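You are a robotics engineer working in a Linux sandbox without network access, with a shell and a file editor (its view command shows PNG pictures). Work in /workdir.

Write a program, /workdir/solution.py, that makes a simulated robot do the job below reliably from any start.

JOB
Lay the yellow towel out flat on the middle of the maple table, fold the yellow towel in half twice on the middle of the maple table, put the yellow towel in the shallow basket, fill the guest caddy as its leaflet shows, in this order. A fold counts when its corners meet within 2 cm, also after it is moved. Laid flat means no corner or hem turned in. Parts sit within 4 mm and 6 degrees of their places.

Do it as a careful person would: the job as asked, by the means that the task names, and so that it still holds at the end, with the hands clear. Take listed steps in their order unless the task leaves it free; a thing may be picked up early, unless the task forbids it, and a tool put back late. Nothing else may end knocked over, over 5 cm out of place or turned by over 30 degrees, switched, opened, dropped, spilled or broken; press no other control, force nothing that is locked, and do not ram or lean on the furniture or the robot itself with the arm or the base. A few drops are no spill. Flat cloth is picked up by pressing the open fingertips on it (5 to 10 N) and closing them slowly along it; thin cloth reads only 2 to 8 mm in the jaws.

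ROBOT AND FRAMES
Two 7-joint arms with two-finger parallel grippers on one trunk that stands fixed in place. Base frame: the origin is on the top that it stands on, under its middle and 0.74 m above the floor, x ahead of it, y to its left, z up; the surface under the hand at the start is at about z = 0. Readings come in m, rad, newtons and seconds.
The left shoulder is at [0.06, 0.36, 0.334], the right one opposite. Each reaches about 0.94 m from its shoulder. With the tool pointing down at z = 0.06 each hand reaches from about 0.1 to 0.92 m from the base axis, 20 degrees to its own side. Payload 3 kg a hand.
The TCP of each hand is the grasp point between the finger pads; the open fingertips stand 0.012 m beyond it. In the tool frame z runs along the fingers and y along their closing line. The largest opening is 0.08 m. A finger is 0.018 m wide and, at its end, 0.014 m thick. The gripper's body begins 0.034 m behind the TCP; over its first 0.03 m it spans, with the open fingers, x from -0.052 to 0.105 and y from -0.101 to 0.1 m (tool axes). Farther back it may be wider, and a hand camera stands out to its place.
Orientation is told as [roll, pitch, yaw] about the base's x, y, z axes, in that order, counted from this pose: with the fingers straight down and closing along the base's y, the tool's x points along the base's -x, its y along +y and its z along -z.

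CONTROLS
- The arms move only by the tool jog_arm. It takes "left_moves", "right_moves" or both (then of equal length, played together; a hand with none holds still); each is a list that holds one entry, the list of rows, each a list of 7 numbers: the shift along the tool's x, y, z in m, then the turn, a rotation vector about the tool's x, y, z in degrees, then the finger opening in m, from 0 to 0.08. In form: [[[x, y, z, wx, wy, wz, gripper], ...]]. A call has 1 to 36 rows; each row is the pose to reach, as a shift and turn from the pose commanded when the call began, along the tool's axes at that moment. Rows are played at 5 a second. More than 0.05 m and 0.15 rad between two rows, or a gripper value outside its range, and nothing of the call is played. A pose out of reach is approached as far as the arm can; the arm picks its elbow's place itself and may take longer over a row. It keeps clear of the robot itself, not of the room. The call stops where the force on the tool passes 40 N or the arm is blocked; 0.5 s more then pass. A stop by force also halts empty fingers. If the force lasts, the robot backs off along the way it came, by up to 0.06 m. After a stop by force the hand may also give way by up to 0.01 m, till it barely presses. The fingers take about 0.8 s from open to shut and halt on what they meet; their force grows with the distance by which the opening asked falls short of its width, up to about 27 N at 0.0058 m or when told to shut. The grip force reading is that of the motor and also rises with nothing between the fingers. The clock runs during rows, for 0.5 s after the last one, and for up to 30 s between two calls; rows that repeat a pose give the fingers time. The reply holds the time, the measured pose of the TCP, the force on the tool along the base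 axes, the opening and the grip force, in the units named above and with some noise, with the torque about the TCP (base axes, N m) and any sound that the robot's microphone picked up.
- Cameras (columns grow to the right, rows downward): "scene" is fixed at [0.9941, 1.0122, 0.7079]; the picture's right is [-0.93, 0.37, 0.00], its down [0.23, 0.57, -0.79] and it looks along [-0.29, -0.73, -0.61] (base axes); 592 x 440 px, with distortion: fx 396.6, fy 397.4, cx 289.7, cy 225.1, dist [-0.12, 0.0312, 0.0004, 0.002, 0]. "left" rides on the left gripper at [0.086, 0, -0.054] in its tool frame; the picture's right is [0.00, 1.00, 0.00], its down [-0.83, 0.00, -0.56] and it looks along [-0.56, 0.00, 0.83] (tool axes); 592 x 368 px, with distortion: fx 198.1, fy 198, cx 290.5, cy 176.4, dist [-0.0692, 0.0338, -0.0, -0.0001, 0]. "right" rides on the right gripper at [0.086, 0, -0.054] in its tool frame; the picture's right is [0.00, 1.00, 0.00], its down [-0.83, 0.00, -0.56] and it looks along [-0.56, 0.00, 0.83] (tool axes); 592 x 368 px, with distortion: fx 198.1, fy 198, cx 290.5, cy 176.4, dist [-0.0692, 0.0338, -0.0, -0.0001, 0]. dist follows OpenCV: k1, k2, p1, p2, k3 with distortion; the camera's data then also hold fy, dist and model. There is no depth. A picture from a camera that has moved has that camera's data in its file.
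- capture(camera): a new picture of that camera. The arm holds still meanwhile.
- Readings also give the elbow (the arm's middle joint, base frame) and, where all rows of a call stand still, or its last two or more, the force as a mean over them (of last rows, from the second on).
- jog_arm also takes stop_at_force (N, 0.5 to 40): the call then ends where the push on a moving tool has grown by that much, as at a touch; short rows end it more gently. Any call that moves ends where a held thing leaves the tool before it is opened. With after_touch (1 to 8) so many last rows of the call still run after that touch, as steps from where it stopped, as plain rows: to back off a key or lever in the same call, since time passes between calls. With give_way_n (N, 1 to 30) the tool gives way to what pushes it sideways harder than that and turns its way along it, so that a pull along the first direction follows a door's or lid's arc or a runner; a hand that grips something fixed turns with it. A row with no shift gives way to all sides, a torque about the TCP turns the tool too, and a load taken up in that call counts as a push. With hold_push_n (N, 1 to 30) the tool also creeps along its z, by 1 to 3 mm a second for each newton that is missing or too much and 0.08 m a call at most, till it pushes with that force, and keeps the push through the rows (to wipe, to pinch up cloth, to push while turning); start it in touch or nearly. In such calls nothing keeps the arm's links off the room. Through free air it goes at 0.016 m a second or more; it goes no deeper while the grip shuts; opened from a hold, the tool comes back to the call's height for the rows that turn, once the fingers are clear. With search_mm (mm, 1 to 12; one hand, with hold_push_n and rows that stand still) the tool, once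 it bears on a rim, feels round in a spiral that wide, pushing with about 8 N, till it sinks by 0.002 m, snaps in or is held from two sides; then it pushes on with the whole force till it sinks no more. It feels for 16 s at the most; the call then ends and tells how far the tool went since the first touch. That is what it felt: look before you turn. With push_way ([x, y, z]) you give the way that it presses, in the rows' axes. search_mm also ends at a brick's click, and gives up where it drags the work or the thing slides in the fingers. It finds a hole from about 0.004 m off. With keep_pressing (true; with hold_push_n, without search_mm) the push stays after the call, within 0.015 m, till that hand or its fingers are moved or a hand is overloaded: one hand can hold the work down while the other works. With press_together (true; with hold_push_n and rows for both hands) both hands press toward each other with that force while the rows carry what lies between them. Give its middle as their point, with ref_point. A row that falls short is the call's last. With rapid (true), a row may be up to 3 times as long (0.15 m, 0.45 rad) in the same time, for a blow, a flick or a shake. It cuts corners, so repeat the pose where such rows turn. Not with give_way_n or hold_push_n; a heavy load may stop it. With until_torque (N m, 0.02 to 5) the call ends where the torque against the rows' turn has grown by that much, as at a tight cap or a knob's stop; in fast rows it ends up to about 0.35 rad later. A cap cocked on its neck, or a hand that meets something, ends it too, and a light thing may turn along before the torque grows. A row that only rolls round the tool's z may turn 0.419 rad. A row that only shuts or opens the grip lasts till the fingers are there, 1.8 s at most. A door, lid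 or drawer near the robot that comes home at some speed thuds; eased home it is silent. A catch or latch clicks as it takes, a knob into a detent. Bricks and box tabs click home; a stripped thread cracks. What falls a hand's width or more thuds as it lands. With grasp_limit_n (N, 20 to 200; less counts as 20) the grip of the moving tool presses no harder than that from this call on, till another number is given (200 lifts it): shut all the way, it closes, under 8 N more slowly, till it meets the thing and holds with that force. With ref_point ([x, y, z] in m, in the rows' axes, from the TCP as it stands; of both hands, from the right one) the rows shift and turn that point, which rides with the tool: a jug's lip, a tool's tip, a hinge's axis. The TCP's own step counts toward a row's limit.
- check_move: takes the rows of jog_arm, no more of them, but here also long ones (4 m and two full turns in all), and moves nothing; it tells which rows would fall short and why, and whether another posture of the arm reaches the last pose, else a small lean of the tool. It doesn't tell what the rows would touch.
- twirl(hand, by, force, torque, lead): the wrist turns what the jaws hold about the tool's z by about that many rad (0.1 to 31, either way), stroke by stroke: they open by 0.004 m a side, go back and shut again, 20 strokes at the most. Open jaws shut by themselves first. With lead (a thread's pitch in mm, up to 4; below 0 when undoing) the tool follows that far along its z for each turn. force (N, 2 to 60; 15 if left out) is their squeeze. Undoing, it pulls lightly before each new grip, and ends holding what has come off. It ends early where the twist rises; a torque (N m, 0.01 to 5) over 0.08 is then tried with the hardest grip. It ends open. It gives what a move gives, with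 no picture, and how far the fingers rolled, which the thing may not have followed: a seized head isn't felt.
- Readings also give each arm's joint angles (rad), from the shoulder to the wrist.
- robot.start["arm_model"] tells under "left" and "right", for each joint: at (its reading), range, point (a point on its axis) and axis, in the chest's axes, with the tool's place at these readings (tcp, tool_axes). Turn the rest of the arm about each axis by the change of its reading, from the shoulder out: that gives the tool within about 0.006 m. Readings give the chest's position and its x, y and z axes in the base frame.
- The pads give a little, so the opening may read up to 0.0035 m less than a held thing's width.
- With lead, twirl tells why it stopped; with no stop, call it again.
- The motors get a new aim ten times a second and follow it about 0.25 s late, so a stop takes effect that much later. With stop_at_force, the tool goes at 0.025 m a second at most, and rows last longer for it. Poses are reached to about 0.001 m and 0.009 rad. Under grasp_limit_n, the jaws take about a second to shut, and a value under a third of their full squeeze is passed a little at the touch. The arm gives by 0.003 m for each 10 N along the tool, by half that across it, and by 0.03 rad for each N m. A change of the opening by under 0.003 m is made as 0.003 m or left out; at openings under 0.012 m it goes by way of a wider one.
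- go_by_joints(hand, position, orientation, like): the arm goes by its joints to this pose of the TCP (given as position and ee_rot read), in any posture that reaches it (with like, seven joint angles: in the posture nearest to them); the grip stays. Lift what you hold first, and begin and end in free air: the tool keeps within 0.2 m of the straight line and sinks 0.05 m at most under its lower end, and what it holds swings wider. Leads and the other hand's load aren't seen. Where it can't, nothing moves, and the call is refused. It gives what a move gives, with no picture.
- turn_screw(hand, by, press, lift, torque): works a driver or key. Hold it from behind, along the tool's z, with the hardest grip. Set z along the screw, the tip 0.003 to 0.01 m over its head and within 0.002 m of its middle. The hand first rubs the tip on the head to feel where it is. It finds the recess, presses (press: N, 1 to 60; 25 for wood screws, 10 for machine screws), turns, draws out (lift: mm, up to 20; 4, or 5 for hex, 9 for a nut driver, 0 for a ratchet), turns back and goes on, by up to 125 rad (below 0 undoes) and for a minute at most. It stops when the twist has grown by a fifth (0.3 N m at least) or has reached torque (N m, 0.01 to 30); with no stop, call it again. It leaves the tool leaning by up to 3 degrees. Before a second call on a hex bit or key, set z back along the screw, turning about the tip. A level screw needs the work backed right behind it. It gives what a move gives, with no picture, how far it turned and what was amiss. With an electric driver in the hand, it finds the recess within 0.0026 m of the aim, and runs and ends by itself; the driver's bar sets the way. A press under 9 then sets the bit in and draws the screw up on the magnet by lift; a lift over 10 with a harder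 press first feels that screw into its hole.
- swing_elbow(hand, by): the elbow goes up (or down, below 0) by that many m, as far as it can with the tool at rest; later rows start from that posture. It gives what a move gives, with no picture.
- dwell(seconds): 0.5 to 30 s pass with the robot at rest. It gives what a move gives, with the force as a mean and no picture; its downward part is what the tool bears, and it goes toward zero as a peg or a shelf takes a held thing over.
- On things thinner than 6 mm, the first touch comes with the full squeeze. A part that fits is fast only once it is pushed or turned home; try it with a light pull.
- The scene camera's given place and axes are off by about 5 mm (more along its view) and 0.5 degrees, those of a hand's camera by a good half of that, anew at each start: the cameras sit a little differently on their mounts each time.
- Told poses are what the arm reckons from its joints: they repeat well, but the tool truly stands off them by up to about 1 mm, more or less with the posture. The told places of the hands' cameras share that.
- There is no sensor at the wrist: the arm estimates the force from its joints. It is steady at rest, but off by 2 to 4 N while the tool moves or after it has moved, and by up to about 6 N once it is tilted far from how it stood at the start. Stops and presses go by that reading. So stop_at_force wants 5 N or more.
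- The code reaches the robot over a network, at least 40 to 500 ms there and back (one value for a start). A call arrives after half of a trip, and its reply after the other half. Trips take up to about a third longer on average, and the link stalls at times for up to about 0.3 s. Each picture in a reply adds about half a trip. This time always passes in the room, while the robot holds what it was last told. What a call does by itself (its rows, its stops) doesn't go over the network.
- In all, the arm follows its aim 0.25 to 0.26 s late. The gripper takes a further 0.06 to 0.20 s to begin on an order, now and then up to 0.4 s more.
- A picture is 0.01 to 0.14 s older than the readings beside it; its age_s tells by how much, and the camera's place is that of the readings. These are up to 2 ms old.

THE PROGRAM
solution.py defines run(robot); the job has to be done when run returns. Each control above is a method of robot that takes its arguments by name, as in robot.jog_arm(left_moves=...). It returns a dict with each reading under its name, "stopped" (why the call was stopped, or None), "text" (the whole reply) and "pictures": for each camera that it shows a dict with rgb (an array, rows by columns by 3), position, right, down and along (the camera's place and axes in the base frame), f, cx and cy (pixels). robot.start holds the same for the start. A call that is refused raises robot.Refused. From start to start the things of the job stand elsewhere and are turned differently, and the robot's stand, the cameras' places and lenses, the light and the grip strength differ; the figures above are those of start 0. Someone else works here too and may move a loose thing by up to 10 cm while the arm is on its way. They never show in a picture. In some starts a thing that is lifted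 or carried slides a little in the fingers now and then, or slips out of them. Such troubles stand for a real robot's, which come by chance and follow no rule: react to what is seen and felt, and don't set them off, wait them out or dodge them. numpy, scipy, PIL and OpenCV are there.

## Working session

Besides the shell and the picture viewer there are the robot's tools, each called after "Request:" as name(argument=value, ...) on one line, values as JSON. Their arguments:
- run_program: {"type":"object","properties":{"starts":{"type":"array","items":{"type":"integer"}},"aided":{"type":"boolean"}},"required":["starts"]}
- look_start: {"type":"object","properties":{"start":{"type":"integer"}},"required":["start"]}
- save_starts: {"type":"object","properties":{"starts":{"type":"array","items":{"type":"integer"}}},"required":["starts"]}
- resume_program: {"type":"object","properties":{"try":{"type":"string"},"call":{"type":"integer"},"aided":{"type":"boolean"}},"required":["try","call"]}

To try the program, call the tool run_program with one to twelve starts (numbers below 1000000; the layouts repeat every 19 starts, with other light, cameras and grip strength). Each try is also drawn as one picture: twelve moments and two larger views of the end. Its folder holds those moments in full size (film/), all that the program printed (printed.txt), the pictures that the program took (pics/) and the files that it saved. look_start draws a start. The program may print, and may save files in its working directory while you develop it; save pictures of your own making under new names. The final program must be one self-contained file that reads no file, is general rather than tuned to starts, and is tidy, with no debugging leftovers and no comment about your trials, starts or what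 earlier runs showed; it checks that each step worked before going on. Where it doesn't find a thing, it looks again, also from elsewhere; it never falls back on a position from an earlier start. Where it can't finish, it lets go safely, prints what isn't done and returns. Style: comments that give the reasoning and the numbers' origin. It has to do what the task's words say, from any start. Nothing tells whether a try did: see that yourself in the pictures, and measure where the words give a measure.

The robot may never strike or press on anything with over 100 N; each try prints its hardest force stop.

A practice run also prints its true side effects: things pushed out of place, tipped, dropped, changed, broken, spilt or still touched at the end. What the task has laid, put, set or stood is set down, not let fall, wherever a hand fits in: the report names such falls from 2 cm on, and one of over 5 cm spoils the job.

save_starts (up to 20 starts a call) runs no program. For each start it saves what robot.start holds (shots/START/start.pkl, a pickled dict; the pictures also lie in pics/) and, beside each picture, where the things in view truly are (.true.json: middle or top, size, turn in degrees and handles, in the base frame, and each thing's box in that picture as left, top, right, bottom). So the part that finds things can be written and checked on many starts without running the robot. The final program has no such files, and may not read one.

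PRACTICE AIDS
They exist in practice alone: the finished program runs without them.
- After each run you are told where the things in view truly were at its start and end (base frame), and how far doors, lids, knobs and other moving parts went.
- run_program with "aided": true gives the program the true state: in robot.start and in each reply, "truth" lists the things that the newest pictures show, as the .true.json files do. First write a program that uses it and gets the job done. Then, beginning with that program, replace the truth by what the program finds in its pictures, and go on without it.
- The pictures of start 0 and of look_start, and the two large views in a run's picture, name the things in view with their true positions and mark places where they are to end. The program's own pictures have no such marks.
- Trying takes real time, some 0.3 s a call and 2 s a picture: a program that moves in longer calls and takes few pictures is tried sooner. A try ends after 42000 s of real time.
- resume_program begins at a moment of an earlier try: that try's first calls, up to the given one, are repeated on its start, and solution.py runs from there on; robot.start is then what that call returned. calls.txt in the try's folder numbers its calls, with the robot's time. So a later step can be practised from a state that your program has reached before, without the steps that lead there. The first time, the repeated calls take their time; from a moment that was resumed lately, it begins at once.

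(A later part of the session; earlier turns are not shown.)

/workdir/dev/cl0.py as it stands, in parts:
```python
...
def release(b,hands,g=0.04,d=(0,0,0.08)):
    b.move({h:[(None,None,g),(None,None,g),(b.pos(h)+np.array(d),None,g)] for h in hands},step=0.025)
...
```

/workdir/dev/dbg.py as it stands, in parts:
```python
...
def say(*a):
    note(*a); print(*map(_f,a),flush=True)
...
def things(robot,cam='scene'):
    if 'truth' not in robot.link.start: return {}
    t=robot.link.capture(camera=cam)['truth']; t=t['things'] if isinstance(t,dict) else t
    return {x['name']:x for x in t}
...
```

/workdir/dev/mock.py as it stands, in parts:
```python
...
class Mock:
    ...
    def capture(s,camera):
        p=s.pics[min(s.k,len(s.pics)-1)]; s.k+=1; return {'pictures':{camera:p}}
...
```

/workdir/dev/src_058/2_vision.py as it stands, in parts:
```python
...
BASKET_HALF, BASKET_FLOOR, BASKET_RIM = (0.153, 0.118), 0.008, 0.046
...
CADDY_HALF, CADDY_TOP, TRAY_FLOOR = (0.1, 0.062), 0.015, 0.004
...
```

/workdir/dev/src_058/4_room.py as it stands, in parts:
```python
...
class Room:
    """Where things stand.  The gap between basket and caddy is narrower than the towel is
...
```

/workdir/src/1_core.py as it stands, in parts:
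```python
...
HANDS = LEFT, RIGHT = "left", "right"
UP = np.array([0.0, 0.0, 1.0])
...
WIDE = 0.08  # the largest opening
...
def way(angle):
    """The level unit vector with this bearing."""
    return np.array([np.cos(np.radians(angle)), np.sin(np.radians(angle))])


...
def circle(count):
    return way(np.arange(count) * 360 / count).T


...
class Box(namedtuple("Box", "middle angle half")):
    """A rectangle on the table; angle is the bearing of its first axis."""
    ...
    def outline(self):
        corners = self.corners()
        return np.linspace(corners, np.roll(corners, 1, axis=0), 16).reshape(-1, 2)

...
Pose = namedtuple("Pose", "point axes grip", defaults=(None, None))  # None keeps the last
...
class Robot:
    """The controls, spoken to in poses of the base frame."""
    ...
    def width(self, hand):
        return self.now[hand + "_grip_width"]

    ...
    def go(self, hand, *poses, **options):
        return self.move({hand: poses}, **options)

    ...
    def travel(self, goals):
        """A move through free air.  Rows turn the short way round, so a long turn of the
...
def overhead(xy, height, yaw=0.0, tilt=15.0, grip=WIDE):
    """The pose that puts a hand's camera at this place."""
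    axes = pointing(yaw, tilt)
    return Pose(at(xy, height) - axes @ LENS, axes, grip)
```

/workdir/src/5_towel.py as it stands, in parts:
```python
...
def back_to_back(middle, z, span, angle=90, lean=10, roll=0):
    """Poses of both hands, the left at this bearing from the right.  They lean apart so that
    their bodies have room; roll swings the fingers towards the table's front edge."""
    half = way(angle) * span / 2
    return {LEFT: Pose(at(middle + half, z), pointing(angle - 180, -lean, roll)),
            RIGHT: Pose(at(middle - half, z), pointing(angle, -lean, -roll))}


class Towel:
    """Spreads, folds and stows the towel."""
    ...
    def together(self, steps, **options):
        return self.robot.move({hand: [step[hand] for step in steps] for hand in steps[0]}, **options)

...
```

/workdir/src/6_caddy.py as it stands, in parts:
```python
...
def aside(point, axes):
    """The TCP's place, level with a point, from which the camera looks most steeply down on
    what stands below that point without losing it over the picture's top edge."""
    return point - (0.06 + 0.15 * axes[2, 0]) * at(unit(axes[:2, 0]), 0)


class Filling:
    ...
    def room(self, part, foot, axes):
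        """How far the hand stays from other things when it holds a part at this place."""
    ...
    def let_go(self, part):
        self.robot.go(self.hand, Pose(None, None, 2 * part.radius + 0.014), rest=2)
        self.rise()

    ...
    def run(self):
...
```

View /workdir/v/a.png

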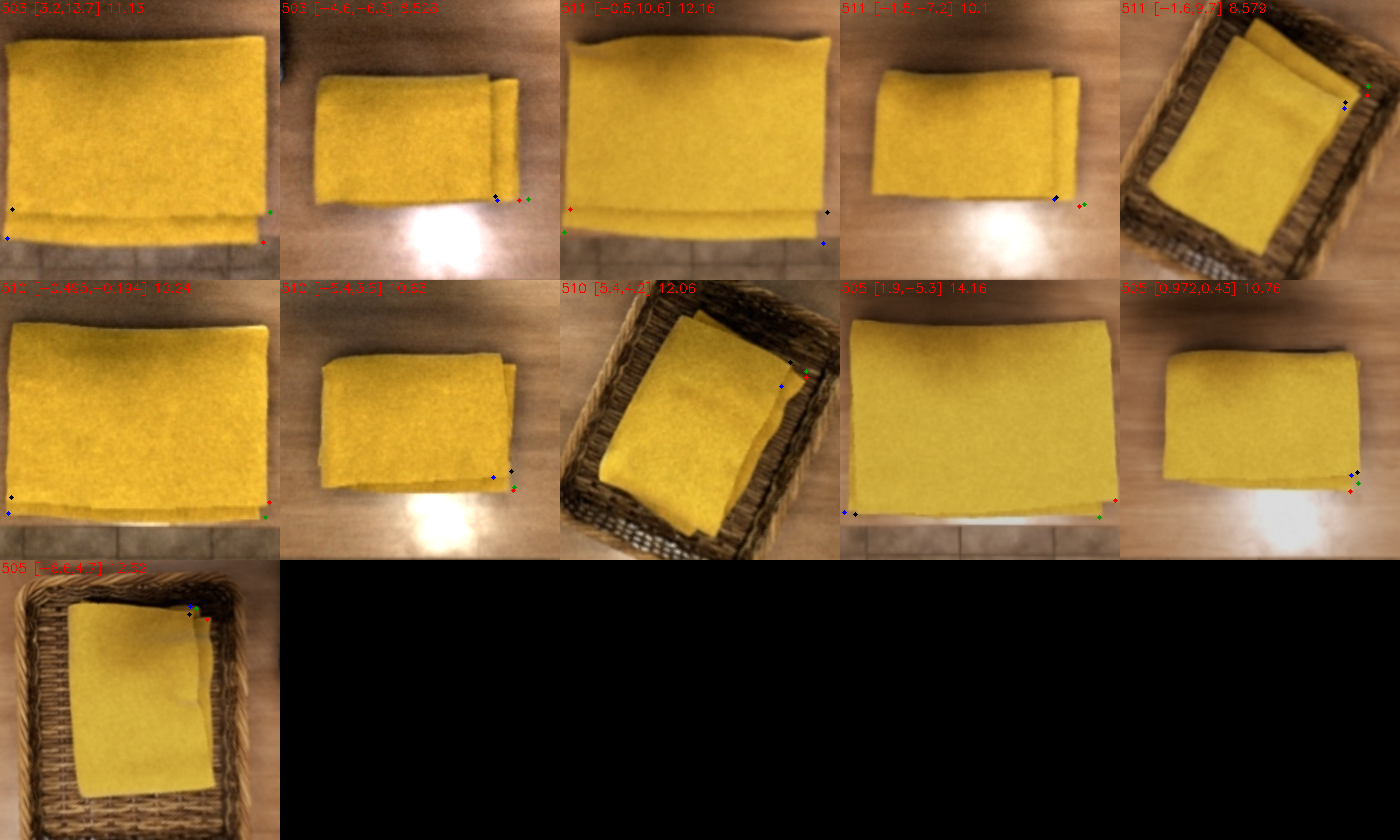

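```bash
cd /workdir; for s in 399 400 402 405 412 414 415; do echo -n "$s "; grep -m1 -B1 "^check 2" runs/058_start$s/log.txt | head -1 | cut -c1-20; done; cat dev/m_stow.py | head -40; cat dev/t16.py; grep -E "^room|^basket now|^towel plan" runs/058_start415/log.txt | head -5; grep -B3 -A2 "left the tool\|go_by_joints" runs/059_start506/log.txt | grep -v merit | head -12 | cut -c1-220
```

```text
399 look t=225/1348 a0.5
400 look t=250/1478 a0.5
402 look t=252/1473 a0.5
405 look t=244/1422 a0.5
412 look t=266/1499 a0.5
414 look t=215/1332 a0.5
415 look t=220/1394 a0.5
def load_room(robot):
    r=Room.__new__(Room); r.robot=robot
    d=ROOMS[min(ROOMS,key=lambda k:abs(k-true_y(robot.link)))]
    for k,v in d.items(): setattr(r,k,Box(np.array(v[0]),v[1],np.array(v[2])) if isinstance(v,tuple) else np.array(v) if isinstance(v,list) else v)
    r.homes={'basket':r.basket_home}
    return r
ROOMS={-0.13: {'y_mid': -0.13202969925598784, 'basket': ([0.22170000000000004, 0.11420000000000001], 88.0, [0.153, 0.118]), 'basket_home': ([0.5098, 0.1605], -10.0, [0.153, 0.118]), 'edge': 0.74, 'fixed': [[0.191, 0.466], [0.191, 0.474], [0.191, 0.482], [0.191, 0.49], [0.191, 0.498], [0.191, 0.506], [0.191, 0.514], [0.191, 0.522], [0.191, 0.53], [0.191, 0.538], [0.191, 0.546], [0.191, 0.554], [0.191, 0.562], [0.191, 0.57], [0.199, 0.458], [0.199, 0.578], [0.199, 0.586], [0.199, 0.594], [0.199, 0.602], [0.199, 0.61], [0.199, 0.618], [0.207, 0.45], [0.207, 0.626], [0.215, 0.458], [0.215, 0.634], [0.223, 0.45], [0.223, 0.634], [0.231, 0.442], [0.231, 0.634], [0.239, 0.434], [0.239, 0.634], [0.247, 0.426], [0.247, 0.634], [0.255, 0.426], [0.255, 0.634], [0.263, 0.426], [0.263, 0.634], [0.271, 0.426], [0.271, 0.634], [0.279, 0.426], [0.279, 0.634], [0.287, 0.426], [0.287, 0.634], [0.295, 0.426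], [0.295, 0.634], [0.303, 0.426], [0.303, 0.634], [0.311, 0.426], [0.311, 0.634], [0.319, 0.426], [0.319, 0.634], [0.327, 0.426], [0.327, 0.634], [0.335, 0.426], [0.335, 0.634], [0.343, 0.426], [0.343, 0.634], [0.351, 0.426], [0.351, 0.634], [0.359, 0.426], [0.359, 0.634], [0.367, 0.426], [0.367, 0.634], [0.375, 0.426], [0.375, 0.634], [0.383, 0.426], [0.383, 0.634], [0.391, 0.426], [0.391, 0.634], [0.399, 0.426], [0.399, 0.634], [0.407, 0.426], [0.407, 0.634], [0.415, 0.426], [0.415, 0.634], [0.423, 0.426], [0.423, 0.634], [0.431, 0.426], [0.431, 0.634], [0.439, 0.426], [0.439, 0.634], [0.447, 0.434], [0.447, 0.626], [0.455, 0.442], [0.455, 0.45], [0.455, 0.458], [0.455, 0.466], [0.455, 0.474], [0.455, 0.482], [0.455, 0.49], [0.455, 0.498], [0.455, 0.506], [0.455, 0.514], [0.455, 0.522], [0.455, 0.53], [0.455, 0.538], [0.455, 0.546], [0.455, 0.554], [0.455, 0.562], [0.455, 0.57], [0.455, 0.578], [0.455, 0.586], [0.455, 0.594], [0.455, 0.602], [0.455, 0.61], [0.455, 0.618], [0.15, 0.36], [0.147, 0.383], [0.138, 0.405], [0.124, 0.424], [0.105, 0.438], [0.083, 0.447], [0.06, 0.45], [0.037, 0.447], [0.015, 0.438], [-0.004, 0.424], [-0.018, 0.405], [-0.027, 0.383], [-0.03, 0.36], [-0.027, 0.337], [-0.018, 0.315], [-0.004, 0.296], [0.015, 0.282], [0.037, 0.273], [0.06, 0.27], [0.083, 0.273], [0.105, 0.282], [0.124, 0.296], [0.138, 0.315], [0.147, 0.337]], 'tray': ([0.45539999999999997, -0.47200000000000003], 99.0, [0.11, 0.075]), 'caddy': ([0.6479, -0.4406], 85.0, [0.1, 0.062]), 'caddy_home': ([0.6479, -0.4406], 85.0, [0.1, 0.062])}, 0.18: {'y_mid': 0.17779984921345326, 'basket': ([0.2801, 0.4578], -88.0, [0.153, 0.118]), 'basket_home': ([0.5016, 0.41509999999999997], 10.0, [0.153, 0.118]), 'edge': 0.74, 'fixed': [[0.192, 0.759], [0.192, 0.767], [0.192, 0.775], [0.192, 0.783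], [0.2, 0.751], [0.2, 0.791], [0.2, 0.799], [0.208, 0.743], [0.208, 0.807], [0.208, 0.815], [0.216, 0.727], [0.216, 0.735], [0.216, 0.823], [0.216, 0.831], [0.224, 0.719], [0.224, 0.839], [0.224, 0.847], [0.232, 0.711], [0.232, 0.855], [0.232, 0.863], [0.232, 0.871], [0.24, 0.703], [0.24, 0.879], [0.24, 0.887], [0.248, 0.703], [0.248, 0.895], [0.256, 0.703], [0.256, 0.903], [0.264, 0.695], [0.264, 0.911], [0.272, 0.687], [0.272, 0.903], [0.28, 0.687], [0.28, 0.903], [0.288, 0.687], [0.288, 0.895], [0.296, 0.679], [0.296, 0.895], [0.304, 0.679], [0.304, 0.887], [0.312, 0.671], [0.312, 0.887], [0.32, 0.671], [0.32, 0.887], [0.328, 0.663], [0.328, 0.879], [0.336, 0.663], [0.336, 0.879], [0.344, 0.655], [0.344, 0.871], [0.352, 0.655], [0.352, 0.871], [0.36, 0.647], [0.36, 0.863], [0.368, 0.647], [0.368, 0.863], [0.376, 0.639], [0.376, 0.855], [0.384, 0.639], [0.384, 0.855], [0.392, 0.639], [0.392, 0.847], [0.4, 0.631], [0.4, 0.847], [0.408, 0.631], [0.408, 0.839], [0.416, 0.639], [0.416, 0.839], [0.424, 0.647], [0.424, 0.831], [0.432, 0.655], [0.432, 0.663], [0.432, 0.831], [0.44, 0.671], [0.44, 0.679], [0.44, 0.831], [0.448, 0.687], [0.448, 0.695], [0.448, 0.823], [0.456, 0.703], [0.456, 0.711], [0.456, 0.823], [0.464, 0.719], [0.464, 0.727], [0.464, 0.735], [0.464, 0.815], [0.472, 0.743], [0.472, 0.751], [0.472, 0.815], [0.48, 0.759], [0.48, 0.767], [0.48, 0.807], [0.488, 0.775], [0.488, 0.783], [0.488, 0.791], [0.488, 0.799], [0.15, 0.36], [0.147, 0.383], [0.138, 0.405], [0.124, 0.424], [0.105, 0.438], [0.083, 0.447], [0.06, 0.45], [0.037, 0.447], [0.015, 0.438], [-0.004, 0.424], [-0.018, 0.405], [-0.027, 0.383], [-0.03, 0.36], [-0.027, 0.337], [-0.018, 0.315], [-0.004, 0.296], [0.015, 0.282], [0.037, 0.273], [0.06, 0.27], [0.083, 0.273], [0.105, 0.282], [0.124, 0.296],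 [0.138, 0.315], [0.147, 0.337]], 'tray': ([0.44720000000000004, -0.1915], 83.0, [0.11, 0.075]), 'caddy': ([0.657, -0.2016], -104.0, [0.1, 0.062]), 'caddy_home': ([0.657, -0.2016], -104.0, [0.1, 0.062])}}


def run(link):
    robot=Robot(link); room=load_room(robot); towel=Towel(robot,room)
    room.basket=Box(np.array([.499,.415]),11.,np.array(BASKET_HALF)); box=Box(np.array([.584,.134]),90.9,np.array([.104,.068]))
    def side(tag):
        robot.link.capture(camera='right'); report(robot,tag)
    try:
        V=-.028
        spot=box.place((.052,V)); goal=box._replace(middle=room.basket.middle,angle=room.basket.angle+180)
        take,put=pointing(box.angle-270),pointing(goal.angle-270)
        robot.travel({RIGHT:overhead([.74,-.08],.2,100,-25,None)}); robot.by_joints(LEFT,Pose(at(spot,.15),take))
        towel.pinch({LEFT:Pose(at(spot,.032),take)},Pinch(.08,.032,10)); z=robot.point(LEFT)[2]; side('pinch')
        def over(u,z,g=None,roll=0): return Pose(at(goal.place((u,V-.2*min(u,0)*(u>-.15)*0+.15*np.clip(-u,0,.1))),z),pointing(goal.angle-270,0,roll),g)
        robot.go(LEFT,Pose(at(spot,.06)),Pose(at(box.place((0,V)),.18)),step=.025); side('hang')
        robot.move({LEFT:[over(-.21,.18),over(-.12,.165)],RIGHT:[overhead([.62,.05],.2,100,-25,None)]*2},step=.035)
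        robot.go(LEFT,over(-.07,.135),over(-.02,.10),step=.02); side('rim')
        robot.go(LEFT,over(.04,.075,None,-25),step=.015); side('low')
        robot.go(LEFT,over(.035,.058,None,-25),over(.015,z+.012,None,-10),over(.024,z+.01),step=.008); side('down')
        p=robot.point(LEFT); d=at(way(goal.angle),0)
        print(robot.play({LEFT:[Pose(p,put,0.)]*4+[Pose(p+d*(g-.017)/2,put,g) for g in np.linspace(.02,.08,9)]+[Pose(p+d*.0315,put,.08)]},hold_push_n=10)); note(robot.point(LEFT),robot.force(LEFT)); side('open')
        robot.go(LEFT,over(.056,.11)); side('up')
        robot.travel({LEFT:overhead(room.basket.middle-[.03,0],.3,0,15,None)}); report(robot,'end',find_outline(robot.look(LEFT),.031))
    except Trouble as e: say('TROUBLE',e)
import sys,glob,cv2,numpy as np,json
exec(open('dev/util.py').read())
ims=[]
for d in sys.argv[1:]:
  fs=sorted(glob.glob(f'runs/{d}*/pics/*.png'))[1:]
  for i,f in enumerate(fs):
    if 'scene' in f: continue
    p=load(f); log=[l for l in open(os.path.dirname(f)+'/../log.txt') if ' t=' in l]
    l=log[len([g for g in fs[:i] if 'scene' not in g])]
    import re; c=np.array(eval(re.search(r'\[\[.*\]\]',l).group())).mean(0)/1000
    m=np.array([.585,.14,c[2]]) if c[1]<.3 else np.array([.5,.41,c[2]])
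    u=project(p,m[None])[0]; w=int(.36*p['f']/np.linalg.norm(m-p['position']))
    im=cv2.resize(cv2.getRectSubPix(p['rgb'][...,::-1].copy(),(w,int(w*.75)),tuple(map(float,u))),(320,240),interpolation=cv2.INTER_CUBIC)
    if 'right' in f and p['down'][2]>0: im=cv2.rotate(im,cv2.ROTATE_180)
    cv2.putText(im,l.split()[0]+' '+l.split()[-1],(3,14),0,.5,(255,255,255)); ims.append(im)
cv2.imwrite('v/a.png',grid(ims,min(6,len(ims))))
room 0.2719 0.738 (array([0.519, 0.554]), -25.0) (array([ 0.447, -0.073]), 89.0) (array([ 0.636, -0.126]), -179.0) [0.277,0.814] [0.549,1.03]
basket now (array([0.52 , 0.552]), -25.0) (array([0.221, 0.612]), -90.0) 22.3
basket now (array([0.24 , 0.613]), np.float64(90.0)) (array([0.221, 0.612]), -90.0) 43.7
towel plan [0.581,0.298] 0.2981 0.155
basket now (array([0.241, 0.613]), np.float64(90.0)) (array([0.52 , 0.552]), np.float64(-25.0)) 260.8
 taut 0.3 0.3891 0.39 0.0065 0.0072
look t=143/1404 a0.63 387x249@671,180,121 f143 [[725,-26,3],[469,291,5],[712,418,3],[614,36,5]] 0.64 
 pinched m1 [508.3,272.5,15.5,6.5,-195.6]
SHORT stopped in row 3 (left hand): the held thing left the tool; the commanded pose is now the measured one [0.507,0.272,0.141,0.507,0.272,0.141] [0.4,0.1,-0.2,2.6,0.0,0.5,-2.2]
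Trouble: stopped in row 3 (left hand): the held thing left the tool; the commanded pose is now the measured one. 
look t=167/1580 a0.65 382x253@642,182,123 f132 [[687,-29,3],[427,287,3],[646,419,3],[599,49,6]] 0.66 
 pinched m1 [469.8,268.9,15.6,7.2,-195.2]
--
 pinched m1 [528.8,103.8,20.9,8.6,85.9]
 taut 0.3321 0.4229 0.4421 0 0.0072
Trouble: the towel slid out of the fingers. 
Trouble: go_by_joints was refused: it found no way there; nothing moved. 
```

```bash
cd /workdir; awk '$2>216 && $2<226' runs/058_start415/calls.txt | tr '\n' ';'; grep -A1 "^check 2" runs/058_start415/log.txt; cat > dev/m_f2_head.txt <<'E'
def load_room(robot):
    r=Room.__new__(Room); r.robot=robot; B=lambda m,a,h:Box(np.array(m),a,np.array(h))
    r.y_mid,r.edge=.272,.738; r.basket=B([.24,.613],90.,BASKET_HALF); r.homes={'basket':B([.52,.552],-25.,BASKET_HALF)}
    r.tray=B([.447,-.073],89.,[.11,.075]); r.caddy=B([.636,-.126],-179.,CADDY_HALF)
    r.fixed=np.vstack([B([.41,.92],20,[.125,.085]).outline(),robot.arm[LEFT].shoulder[:2]+.09*circle(24)])
    return r
def corners(robot,tag):
    t=things(robot,'scene').get('yellow towel'); C=np.array(t['own_corners'])*1000
    global _ORD
    if tag=='start':
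        lo,hi=[sorted([i for i in range(4) if (C[i,1]>C[:,1].mean())==s],key=lambda i:C[i,2]) for s in(False,True)]
        _ORD=[hi[1],hi[0],lo[0],lo[1]]
    C=C[_ORD]; d=np.linalg.norm(C[:,None,:2]-C[:,:2],axis=-1).max(); I=lambda a:' '.join('%d'%round(x) for x in a)
    D=C-C[1:3].mean(0) if d<90 else C
    say('%s x %s | y %s | z %s | gap %.0f w %.1f %.1f'%(tag,I(D[:,0]),I(D[:,1]),I(C[:,2]),d,robot.width(LEFT)*1e3,robot.width(RIGHT)*1e3))
def side_view(towel):
    robot=towel.robot; x,y=towel.box.middle
    p=overhead([x,y+.215],.06,-90,-35)
    robot.travel({RIGHT:towel.aside(),LEFT:Pose(p.point+UP*.08,p.axes,WIDE)}); robot.go(LEFT,p); robot.link.capture(camera='left')
    robot.go(LEFT,Pose(p.point+UP*.1))
def start(link):
    robot=Robot(link); room=load_room(robot); towel=Towel(robot,room); corners(robot,'start')
    return robot,room,towel,Box(np.array([.620,.273]),90.,np.array([.136,.104]))
def fold2(self,box,kind,inset=(.02,.02),bias=0.,lean=21,path=None,release=None,pinch=None):
    robot,edge=self.robot,self.room.edge+.008
    length,span=box.half[0],2*box.half[1]-sum(inset); angle=box.angle-90
    line=box.middle+bias*way(angle-90)+way(angle)*(inset[1]-inset[0])/2
    (pinch or self.pinch)(back_to_back(line,kind.z,span,angle,lean),kind); corners(robot,'pinch')
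    high,y,near=length+.028,self.y_fold+span/2,edge-.218
    self.together([back_to_back(line,high,span,angle,lean)],step=.03)
    self.together([back_to_back(line+t*([.6,y]-line),high,span,angle+t*(90-angle),lean) for t in np.arange(1,7)/6]+[back_to_back([edge,y],high,span,roll=25)],rest=3)
    corners(robot,'hang')
    path=path or ((0,high-.09,25),(-.045,.04,20),(-.1,.032,15),(-.218,.032,10))
    self.together([back_to_back([edge+x,y],z,span,roll=roll) for x,z,roll in path],step=.025)
    corners(robot,'laid')
    if release: release(self)
    self.let_go(HANDS); corners(robot,'free')
    half=np.array([box.half[1],length/2]); self.box,self.ends=Box(np.array([near-.02+half[1],y]),90,half),90-angle
    side_view(self)
E
cat > dev/x.sh <<'E'
#!/bin/bash
# dev/x.sh 'body of run' : builds a fold experiment
cd /workdir; { cat dev/m_f2_head.txt; echo "def run(link):"; echo "    robot,room,towel,box=start(link)"; echo "$1" | sed 's/^/    /'; } > dev/m_x.py; python3 build.py dev/m_x.py
E
chmod +x dev/x.sh; dev/x.sh 'fold2(towel,box,Pinch(.056,.023,9))'
```

```text
106 216.4 s jog_arm;107 216.5 s capture;108 216.6 s capture;109 218.4 s jog_arm;110 220.4 s jog_arm;111 220.5 s capture;112 220.6 s capture;113 222.2 s jog_arm;114 223.5 s jog_arm;check 2 [-0.132,-0.544] 5.351 [0.617,0.278] 89.61
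 pinched m0 [700.8,276.9,21.2,8.6,-180.3] [536.3,280.4,20.7,8.6,-0.6]
UNDEFINED _ORD in corners
1676 lines
```

```bash
cd /workdir; sed -i 's/np.array(\[.620,.273\]),90.,/np.array([.617,.278]),89.6,/' dev/m_f2_head.txt; dev/x.sh 'fold2(towel,box,Pinch(.056,.023,9))'
```

```text
UNDEFINED _ORD in corners
1676 lines
```

Request:
resume_program(try="058_start415", call=112, aided=true)

```text
start 415: the program ran to its end; ended at 254 s after 20 calls; force stops 0; side effects: towel basket was pushed out of place; picture: runs/060_start415/film.png
truly, at the start (base frame, m): yellow towel middle [0.537, 0.279, 0.022], its own corners [[0.521, 0.218, 0.003], [0.447, 0.337, 0.004], [0.51, 0.342, 0.041], [0.593, 0.185, 0.003]], 29% lying open; middle of the maple table top [0.46, 0.28, 0.0], turned 90.0 degrees; towel basket top [0.525, 0.553, 0.008], turned 65.0 degrees; bamboo guest caddy middle [0.637, -0.123, 0.008], turned -179.0 degrees; mini shampoo middle [0.408, 0.008, 0.043], turned 90.0 degrees; mini lotion middle [0.408, -0.148, 0.043], turned 90.0 degrees; mini body wash middle [0.408, -0.042, 0.043], turned 90.0 degrees; votive candle middle [0.408, -0.095, 0.025], turned 90.0 degrees; round guest dish middle [0.478, -0.006, 0.015], turned 90.0 degrees; guest cup middle [0.478, -0.136, 0.039], turned 90.0 degrees; round guest soap middle [0.48, -0.073, 0.015], turned 90.0 degrees; gray toiletry tray middle [0.445, -0.07, 0.007], turned 90.0 degrees; shallow basket middle [0.525, 0.553, 0.023], turned 65.0 degrees; guest caddy leaflet middle [0.205, 0.037, 0.133], turned 93.0 degrees; red t-shirt middle [0.347, -0.361, 0.036], its own corners (two of the hem, then the upper outer ends) [[0.426, -0.357, 0.005], [0.354, -0.365, 0.005], [0.298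, -0.263, 0.005], [0.402, -0.438, 0.005]], the middle of its top edge [0.263, -0.338, 0.009], 20% lying open; small wash tub middle [0.35, -0.352, 0.023], turned 90.0 degrees
truly, at the end (base frame, m): yellow towel middle [0.583, 0.246, 0.015], its own corners [[0.545, 0.342, 0.003], [0.656, 0.34, 0.003], [0.656, 0.344, 0.008], [0.649, 0.349, 0.013]], 26% lying open; middle of the maple table top [0.46, 0.28, 0.0], turned 90.0 degrees; towel basket top [0.219, 0.615, 0.008], turned 179.0 degrees; bamboo guest caddy middle [0.637, -0.123, 0.008], turned -179.0 degrees; mini shampoo middle [0.408, 0.008, 0.043], turned 90.0 degrees; mini lotion middle [0.408, -0.148, 0.043], turned 90.0 degrees; mini body wash middle [0.408, -0.042, 0.043], turned 90.0 degrees; votive candle middle [0.408, -0.095, 0.025], turned 90.0 degrees; round guest dish middle [0.478, -0.006, 0.015], turned 90.0 degrees; guest cup middle [0.478, -0.136, 0.039], turned 90.0 degrees; round guest soap middle [0.48, -0.073, 0.015], turned 90.0 degrees; gray toiletry tray middle [0.445, -0.07, 0.007], turned 90.0 degrees; red t-shirt middle [0.347, -0.361, 0.036], its own corners (two of the hem, then the upper outer ends) [[0.426, -0.357, 0.005], [0.354, -0.365, 0.005], [0.298, -0.263, 0.005], [0.402, -0.438, 0.005]], the middle of its top edge [0.263, -0.338, 0.009], 20% lying open; small wash tub middle [0.35, -0.352, 0.023], turned 90.0 degrees; guest caddy leaflet middle [0.205, 0.037, 0.133], turned 93.0 degrees
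start x 721 720 716 719 | y 415 414 138 140 | z 12 6 3 9 | gap 277 w 45.7 46.3
pinch x 726 724 719 722 | y 395 395 159 161 | z 11 5 3 8 | gap 236 w 8.6 8.9
hang x -17 -7 7 10 | y 2 0 0 4 | z 31 23 26 40 | gap 27 w 7.7 7.4
laid x 544 655 655 648 | y 344 338 342 347 | z 2 3 8 14 | gap 111 w 7.8 7.4
free x 545 656 656 649 | y 342 340 344 349 | z 3 3 8 13 | gap 111 w 45.6 46.4
```

```bash
cd /workdir; wc -l src/*; cat src/1_core.py
```

```text
  282 src/1_core.py
  406 src/2_vision.py
   57 src/3_common.py
  157 src/4_room.py
  424 src/5_towel.py
  210 src/6_caddy.py
   37 src/7_job.py
 1573 total
"""Lay the towel flat, fold it twice, put it in the basket, fill the guest caddy.

Lengths are in m and angles in degrees, in the base frame: x points to the table's front
edge, y to the robot's left.  Sizes of things are known; every place comes from pictures.
"""
from collections import namedtuple
from itertools import product

import cv2
import numpy as np
from scipy import ndimage, optimize
from scipy.spatial.transform import Rotation

HANDS = LEFT, RIGHT = "left", "right"
UP = np.array([0.0, 0.0, 1.0])
TOOL_DOWN = np.diag([-1.0, 1.0, -1.0])  # the tool's axes at roll = pitch = yaw = 0
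LENS = np.array([0.086, 0.0, -0.054])  # the hand camera in the tool frame
WIDE = 0.08  # the largest opening


class Trouble(Exception):
    """A step did not work; the caller looks again and retries."""


# A picture that makes no sense may also end in an empty choice or a fit that fails.
MISHAPS = Trouble, ValueError, IndexError, cv2.error


# ------------------------------------------------------------------------------ geometry

def unit(v):
    return np.asarray(v, float) / max(np.linalg.norm(v), 1e-9)


def way(angle):
    """The level unit vector with this bearing."""
    return np.array([np.cos(np.radians(angle)), np.sin(np.radians(angle))])


def bearing(v):
    return np.degrees(np.arctan2(v[1], v[0]))


def nearest(angle, to, period=360):
    """The equivalent of an angle that lies closest to another."""
    return (angle - to + period / 2) % period - period / 2 + to


def spin(angle):
    """Rotation in the plane; points given as rows go into a thing's frame by p @ spin."""
    return np.column_stack([way(angle), way(angle + 90)])


def about(axis, angle):
    return Rotation.from_euler(axis, angle, degrees=True).as_matrix()


def pointing(yaw, tilt=0.0, roll=0.0):
    """Tool axes: fingers down, swung by tilt towards the camera's side and by roll along
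    the closing line, then turned about the vertical.  At yaw 0 the camera is on the
    robot's side."""
    return about("z", yaw) @ about("x", roll) @ about("y", tilt) @ TOOL_DOWN


def at(xy, z):
    """Points of the plane, raised to a height."""
    xy = np.asarray(xy, float)[..., :2]
    return np.concatenate([xy, np.full(xy.shape[:-1] + (1,), float(z))], axis=-1)


def circle(count):
    return way(np.arange(count) * 360 / count).T


def beyond_box(points, half):
    """Signed distance of points from a box of these half sizes round the origin."""
    over = np.abs(points) - half
    return np.linalg.norm(np.maximum(over, 0), axis=-1) + np.minimum(over.max(axis=-1), 0)


class Box(namedtuple("Box", "middle angle half")):
    """A rectangle on the table; angle is the bearing of its first axis."""

    def place(self, local):
        return self.middle + np.asarray(local) @ spin(self.angle).T

    def corners(self):
        return self.place(np.array([[1, 1], [-1, 1], [-1, -1], [1, -1]]) * self.half)

    def outline(self):
        corners = self.corners()
        return np.linspace(corners, np.roll(corners, 1, axis=0), 16).reshape(-1, 2)

    def gap(self, points):
        return beyond_box((points - self.middle) @ spin(self.angle), self.half)


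# ------------------------------------------------------------------------------ the robot

Pose = namedtuple("Pose", "point axes grip", defaults=(None, None))  # None keeps the last


class Arm:
    """One arm's kinematics, from the model that the robot tells."""

    def __init__(self, model, chest):
        self.rest = np.array(model["at"])
        self.low, self.high = np.array(model["range"]).T
        self.points = np.array(model["point"]) + chest
        self.axes = np.array([unit(a) for a in model["axis"]])
        self.tcp = np.array(model["tcp"]) + chest
        self.tool = np.array(model["tool_axes"]).T
        self.shoulder = self.points[0]

    def forward(self, joints):
        turn, shift, points, axes = np.eye(3), np.zeros(3), [], []
        steps = Rotation.from_rotvec(self.axes * (joints - self.rest)[:, None]).as_matrix()
        for step, point, axis in zip(steps, self.points, self.axes):
            points.append(turn @ point + shift)
            axes.append(turn @ axis)
            shift = shift + turn @ (point - step @ point)
            turn = turn @ step
        return turn @ self.tcp + shift, turn @ self.tool, np.array(points), np.array(axes)

    def posture(self, point, axes):
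        """Joints for a pose with the elbow on top (third joint at 0), or None."""
        aim = bearing(point - self.shoulder)
        twist = (bearing(axes[:, 1]) - 90 - aim) * np.sign(self.axes[6, 2])
        twist = np.radians(nearest(twist, np.degrees(self.low[6] + self.high[6]) / 2))
        joints = np.array([np.radians(aim) * np.sign(self.axes[0, 2]), 0.3, 0, 1.9, 0, 1, twist])
        free = [0, 1, 3, 4, 5, 6]
        for _ in range(40):
            joints = np.clip(joints, self.low + 0.05, self.high - 0.05)
            tcp, tool, points, spindles = self.forward(joints)
            miss = np.r_[point - tcp, 0.3 * Rotation.from_matrix(axes @ tool.T).as_rotvec()]
            if np.linalg.norm(miss) < 5e-4:
                return joints
            rates = np.r_[np.cross(spindles, tcp - points).T, 0.3 * spindles.T][:, free]
            step = np.linalg.solve(rates.T @ rates + 1e-4 * np.eye(6), rates.T @ miss)
            joints[free] += np.clip(step, -0.4, 0.4)
        return None

    def stretch(self, point, axes):
        """Distance from shoulder to wrist; the straight arm has 0.719, the folded one 0.23.
        The wrist lies 0.207 behind the TCP and 0.088 off the tool's axis."""
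        back = point - 0.207 * axes[:, 2] - self.shoulder
        along = back @ axes[:, 2]
        return np.hypot(along, np.linalg.norm(back - along * axes[:, 2]) - 0.088)

    def leaned(self, point, axes):
        """The axes, with the fingers swung away from the shoulder if the reach needs it."""
        hinge = unit(np.cross(point - self.shoulder, UP))
        for angle in np.radians(np.arange(0, 46, 2)):
            swung = Rotation.from_rotvec(hinge * angle).as_matrix() @ axes
            if self.stretch(point, swung) < 0.69:
                break
        return swung


class Robot:
    """The controls, spoken to in poses of the base frame."""

    def __init__(self, link):
        self.link, self.now = link, link.start
        chest = np.array(self.now["chest position"])
        self.arm = {h: Arm(self.now["arm_model"][h], chest) for h in HANDS}
        self.grip = {h: self.width(h) if self.width(h) > 0.015 else 0.0 for h in HANDS}
        self.mount = {h: np.zeros(6) for h in HANDS}  # each camera's error on its mount

    def point(self, hand):
        return np.array(self.now[hand + "_position"])

    def axes(self, hand):
        return Rotation.from_euler("xyz", self.now[hand + "_ee_rot"]).as_matrix() @ TOOL_DOWN

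    def yaw(self, hand):
        return nearest(bearing(self.axes(hand)[:, 1]) - 90, self.mid_yaw(hand, self.point(hand)))

    def width(self, hand):
        return self.now[hand + "_grip_width"]

    def reach(self, hand, point, yaw, grip=None, roll=0.0):
        """A pose that points down as steeply as the reach allows."""
        point = np.array(point, float)
        return Pose(point, self.arm[hand].leaned(point, pointing(yaw, 0, roll)), grip)

    def look(self, hand):
        reply = self.link.capture(camera=hand)
        return Picture(reply["pictures"][hand], self.mount[hand])

    def call(self, control, **arguments):
        try:
            self.now = getattr(self.link, control)(**arguments)
        except self.link.Refused as refusal:
            raise Trouble(f"{control} was refused: {refusal}") from None
        return self.now["stopped"]

    def play(self, paths, **options):
        """Plays poses row by row and returns why the call stopped, if it did.  A call
        without options is meant to arrive, so there a stop is trouble."""
        for first in range(0, len(next(iter(paths.values()))), 36):
            part = {h: path[first:first + 36] for h, path in paths.items()}
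            rows = {}
            for hand, poses in part.items():
                origin, back = self.point(hand), self.axes(hand).T
                rows[hand + "_moves"] = [[np.r_[
                    back @ (p.point - origin),
                    Rotation.from_matrix(back @ p.axes).as_rotvec(degrees=True),
                    np.clip(p.grip, 0, WIDE)].tolist() for p in poses]]
                self.grip[hand] = poses[-1].grip
            stopped = self.call("jog_arm", **rows, **options)
            short = max(np.linalg.norm(self.point(h) - p[-1].point) for h, p in part.items())
            if not options and (stopped or short > 0.015):
                note('SHORT',stopped,*[np.r_[self.point(h),p[-1].point] for h,p in part.items()],*[np.array(self.now[h+'_joint angles']) for h in part])  #DBG
                raise Trouble(stopped or f"a hand fell {short * 1000:.0f} mm short")
            if stopped:
                return stopped
        return None

    def move(self, ways, step=0.045, rest=0, **options):
        """Takes the hands through their waypoints together, by at most step and 0.14 rad
        a row (0.4 rad when only rolling), and then stands still for rest rows."""
        paths = {h: [Pose(self.point(h), self.axes(h), self.grip[h])] for h in ways}
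        for goals in zip(*ways.values()):
            legs, count = {}, 1
            for hand, goal in zip(ways, goals):
                old = paths[hand][-1]
                new = Pose(*(o if g is None else np.asarray(g, float) for o, g in zip(old, goal)))
                turn = Rotation.from_matrix(old.axes.T @ new.axes).as_rotvec()
                shift = np.linalg.norm(new.point - old.point)
                rolls = shift < 1e-6 and np.linalg.norm(turn[:2]) < 1e-6
                count = max(count, shift / step, np.linalg.norm(turn) / (0.4 if rolls else 0.14))
                legs[hand] = old, new, turn
            for t in np.linspace(0, 1, int(np.ceil(count)) + 1)[1:]:
                for hand, (old, new, turn) in legs.items():
                    paths[hand].append(Pose(old.point + t * (new.point - old.point),
                                            old.axes @ Rotation.from_rotvec(t * turn).as_matrix(),
                                            old.grip + t * (new.grip - old.grip)))
        return self.play({h: p[1:] + p[-1:] * rest for h, p in paths.items()}, **options)

    def go(self, hand, *poses, **options):
        return self.move({hand: poses}, **options)

    def by_joints(self, hand, pose):
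        """Goes to a pose in the posture with the elbow on top."""
        joints = self.arm[hand].posture(pose.point, pose.axes)
        if joints is None:
            raise Trouble(f"the {hand} hand cannot reach {np.round(pose.point, 2)}")
        angles = Rotation.from_matrix(pose.axes @ TOOL_DOWN).as_euler("xyz")
        stopped = self.call("go_by_joints", hand=hand, position=pose.point.tolist(),
                            orientation=angles.tolist(), like=joints.tolist())
        if stopped:
            raise Trouble(stopped)

    def travel(self, goals):
        """A move through free air.  Rows turn the short way round, so a long turn of the
        wrist starts with a plain roll.  They also let the elbow wander, so an arm whose
        elbow has sunk goes by its joints."""
        for hand, goal in goals.items():
            now, then = self.now[hand + "_joint angles"], self.arm[hand].posture(goal.point, goal.axes)
            if then is None:  # the rows may still get there, with the elbow to one side
                continue
            roll = np.degrees(then[6] - now[6]) * (1 if hand == RIGHT else -1)
            if abs(now[2]) > 0.7 and self.point(hand)[2] > 0.2 and goal.point[2] > 0.2:
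                self.by_joints(hand, goal)
            elif abs(roll) > 75:
                self.go(hand, *(Pose(None, self.axes(hand) @ about("z", roll * k)) for k in (0.4, 0.8)))
        self.move({hand: [goal] for hand, goal in goals.items()})

    def mid_yaw(self, hand, xy):
        """The middle of the wrist's range of 328 degrees: 45 inwards of the arm's bearing."""
        return bearing(xy[:2] - self.arm[hand].shoulder[:2]) + (45 if hand == RIGHT else -45)

    def yaws(self, hand, xy):
        return 10 * (round(self.mid_yaw(hand, xy) / 10) + np.arange(-14, 15))


def overhead(xy, height, yaw=0.0, tilt=15.0, grip=WIDE):
    """The pose that puts a hand's camera at this place."""
    axes = pointing(yaw, tilt)
    return Pose(at(xy, height) - axes @ LENS, axes, grip)
```

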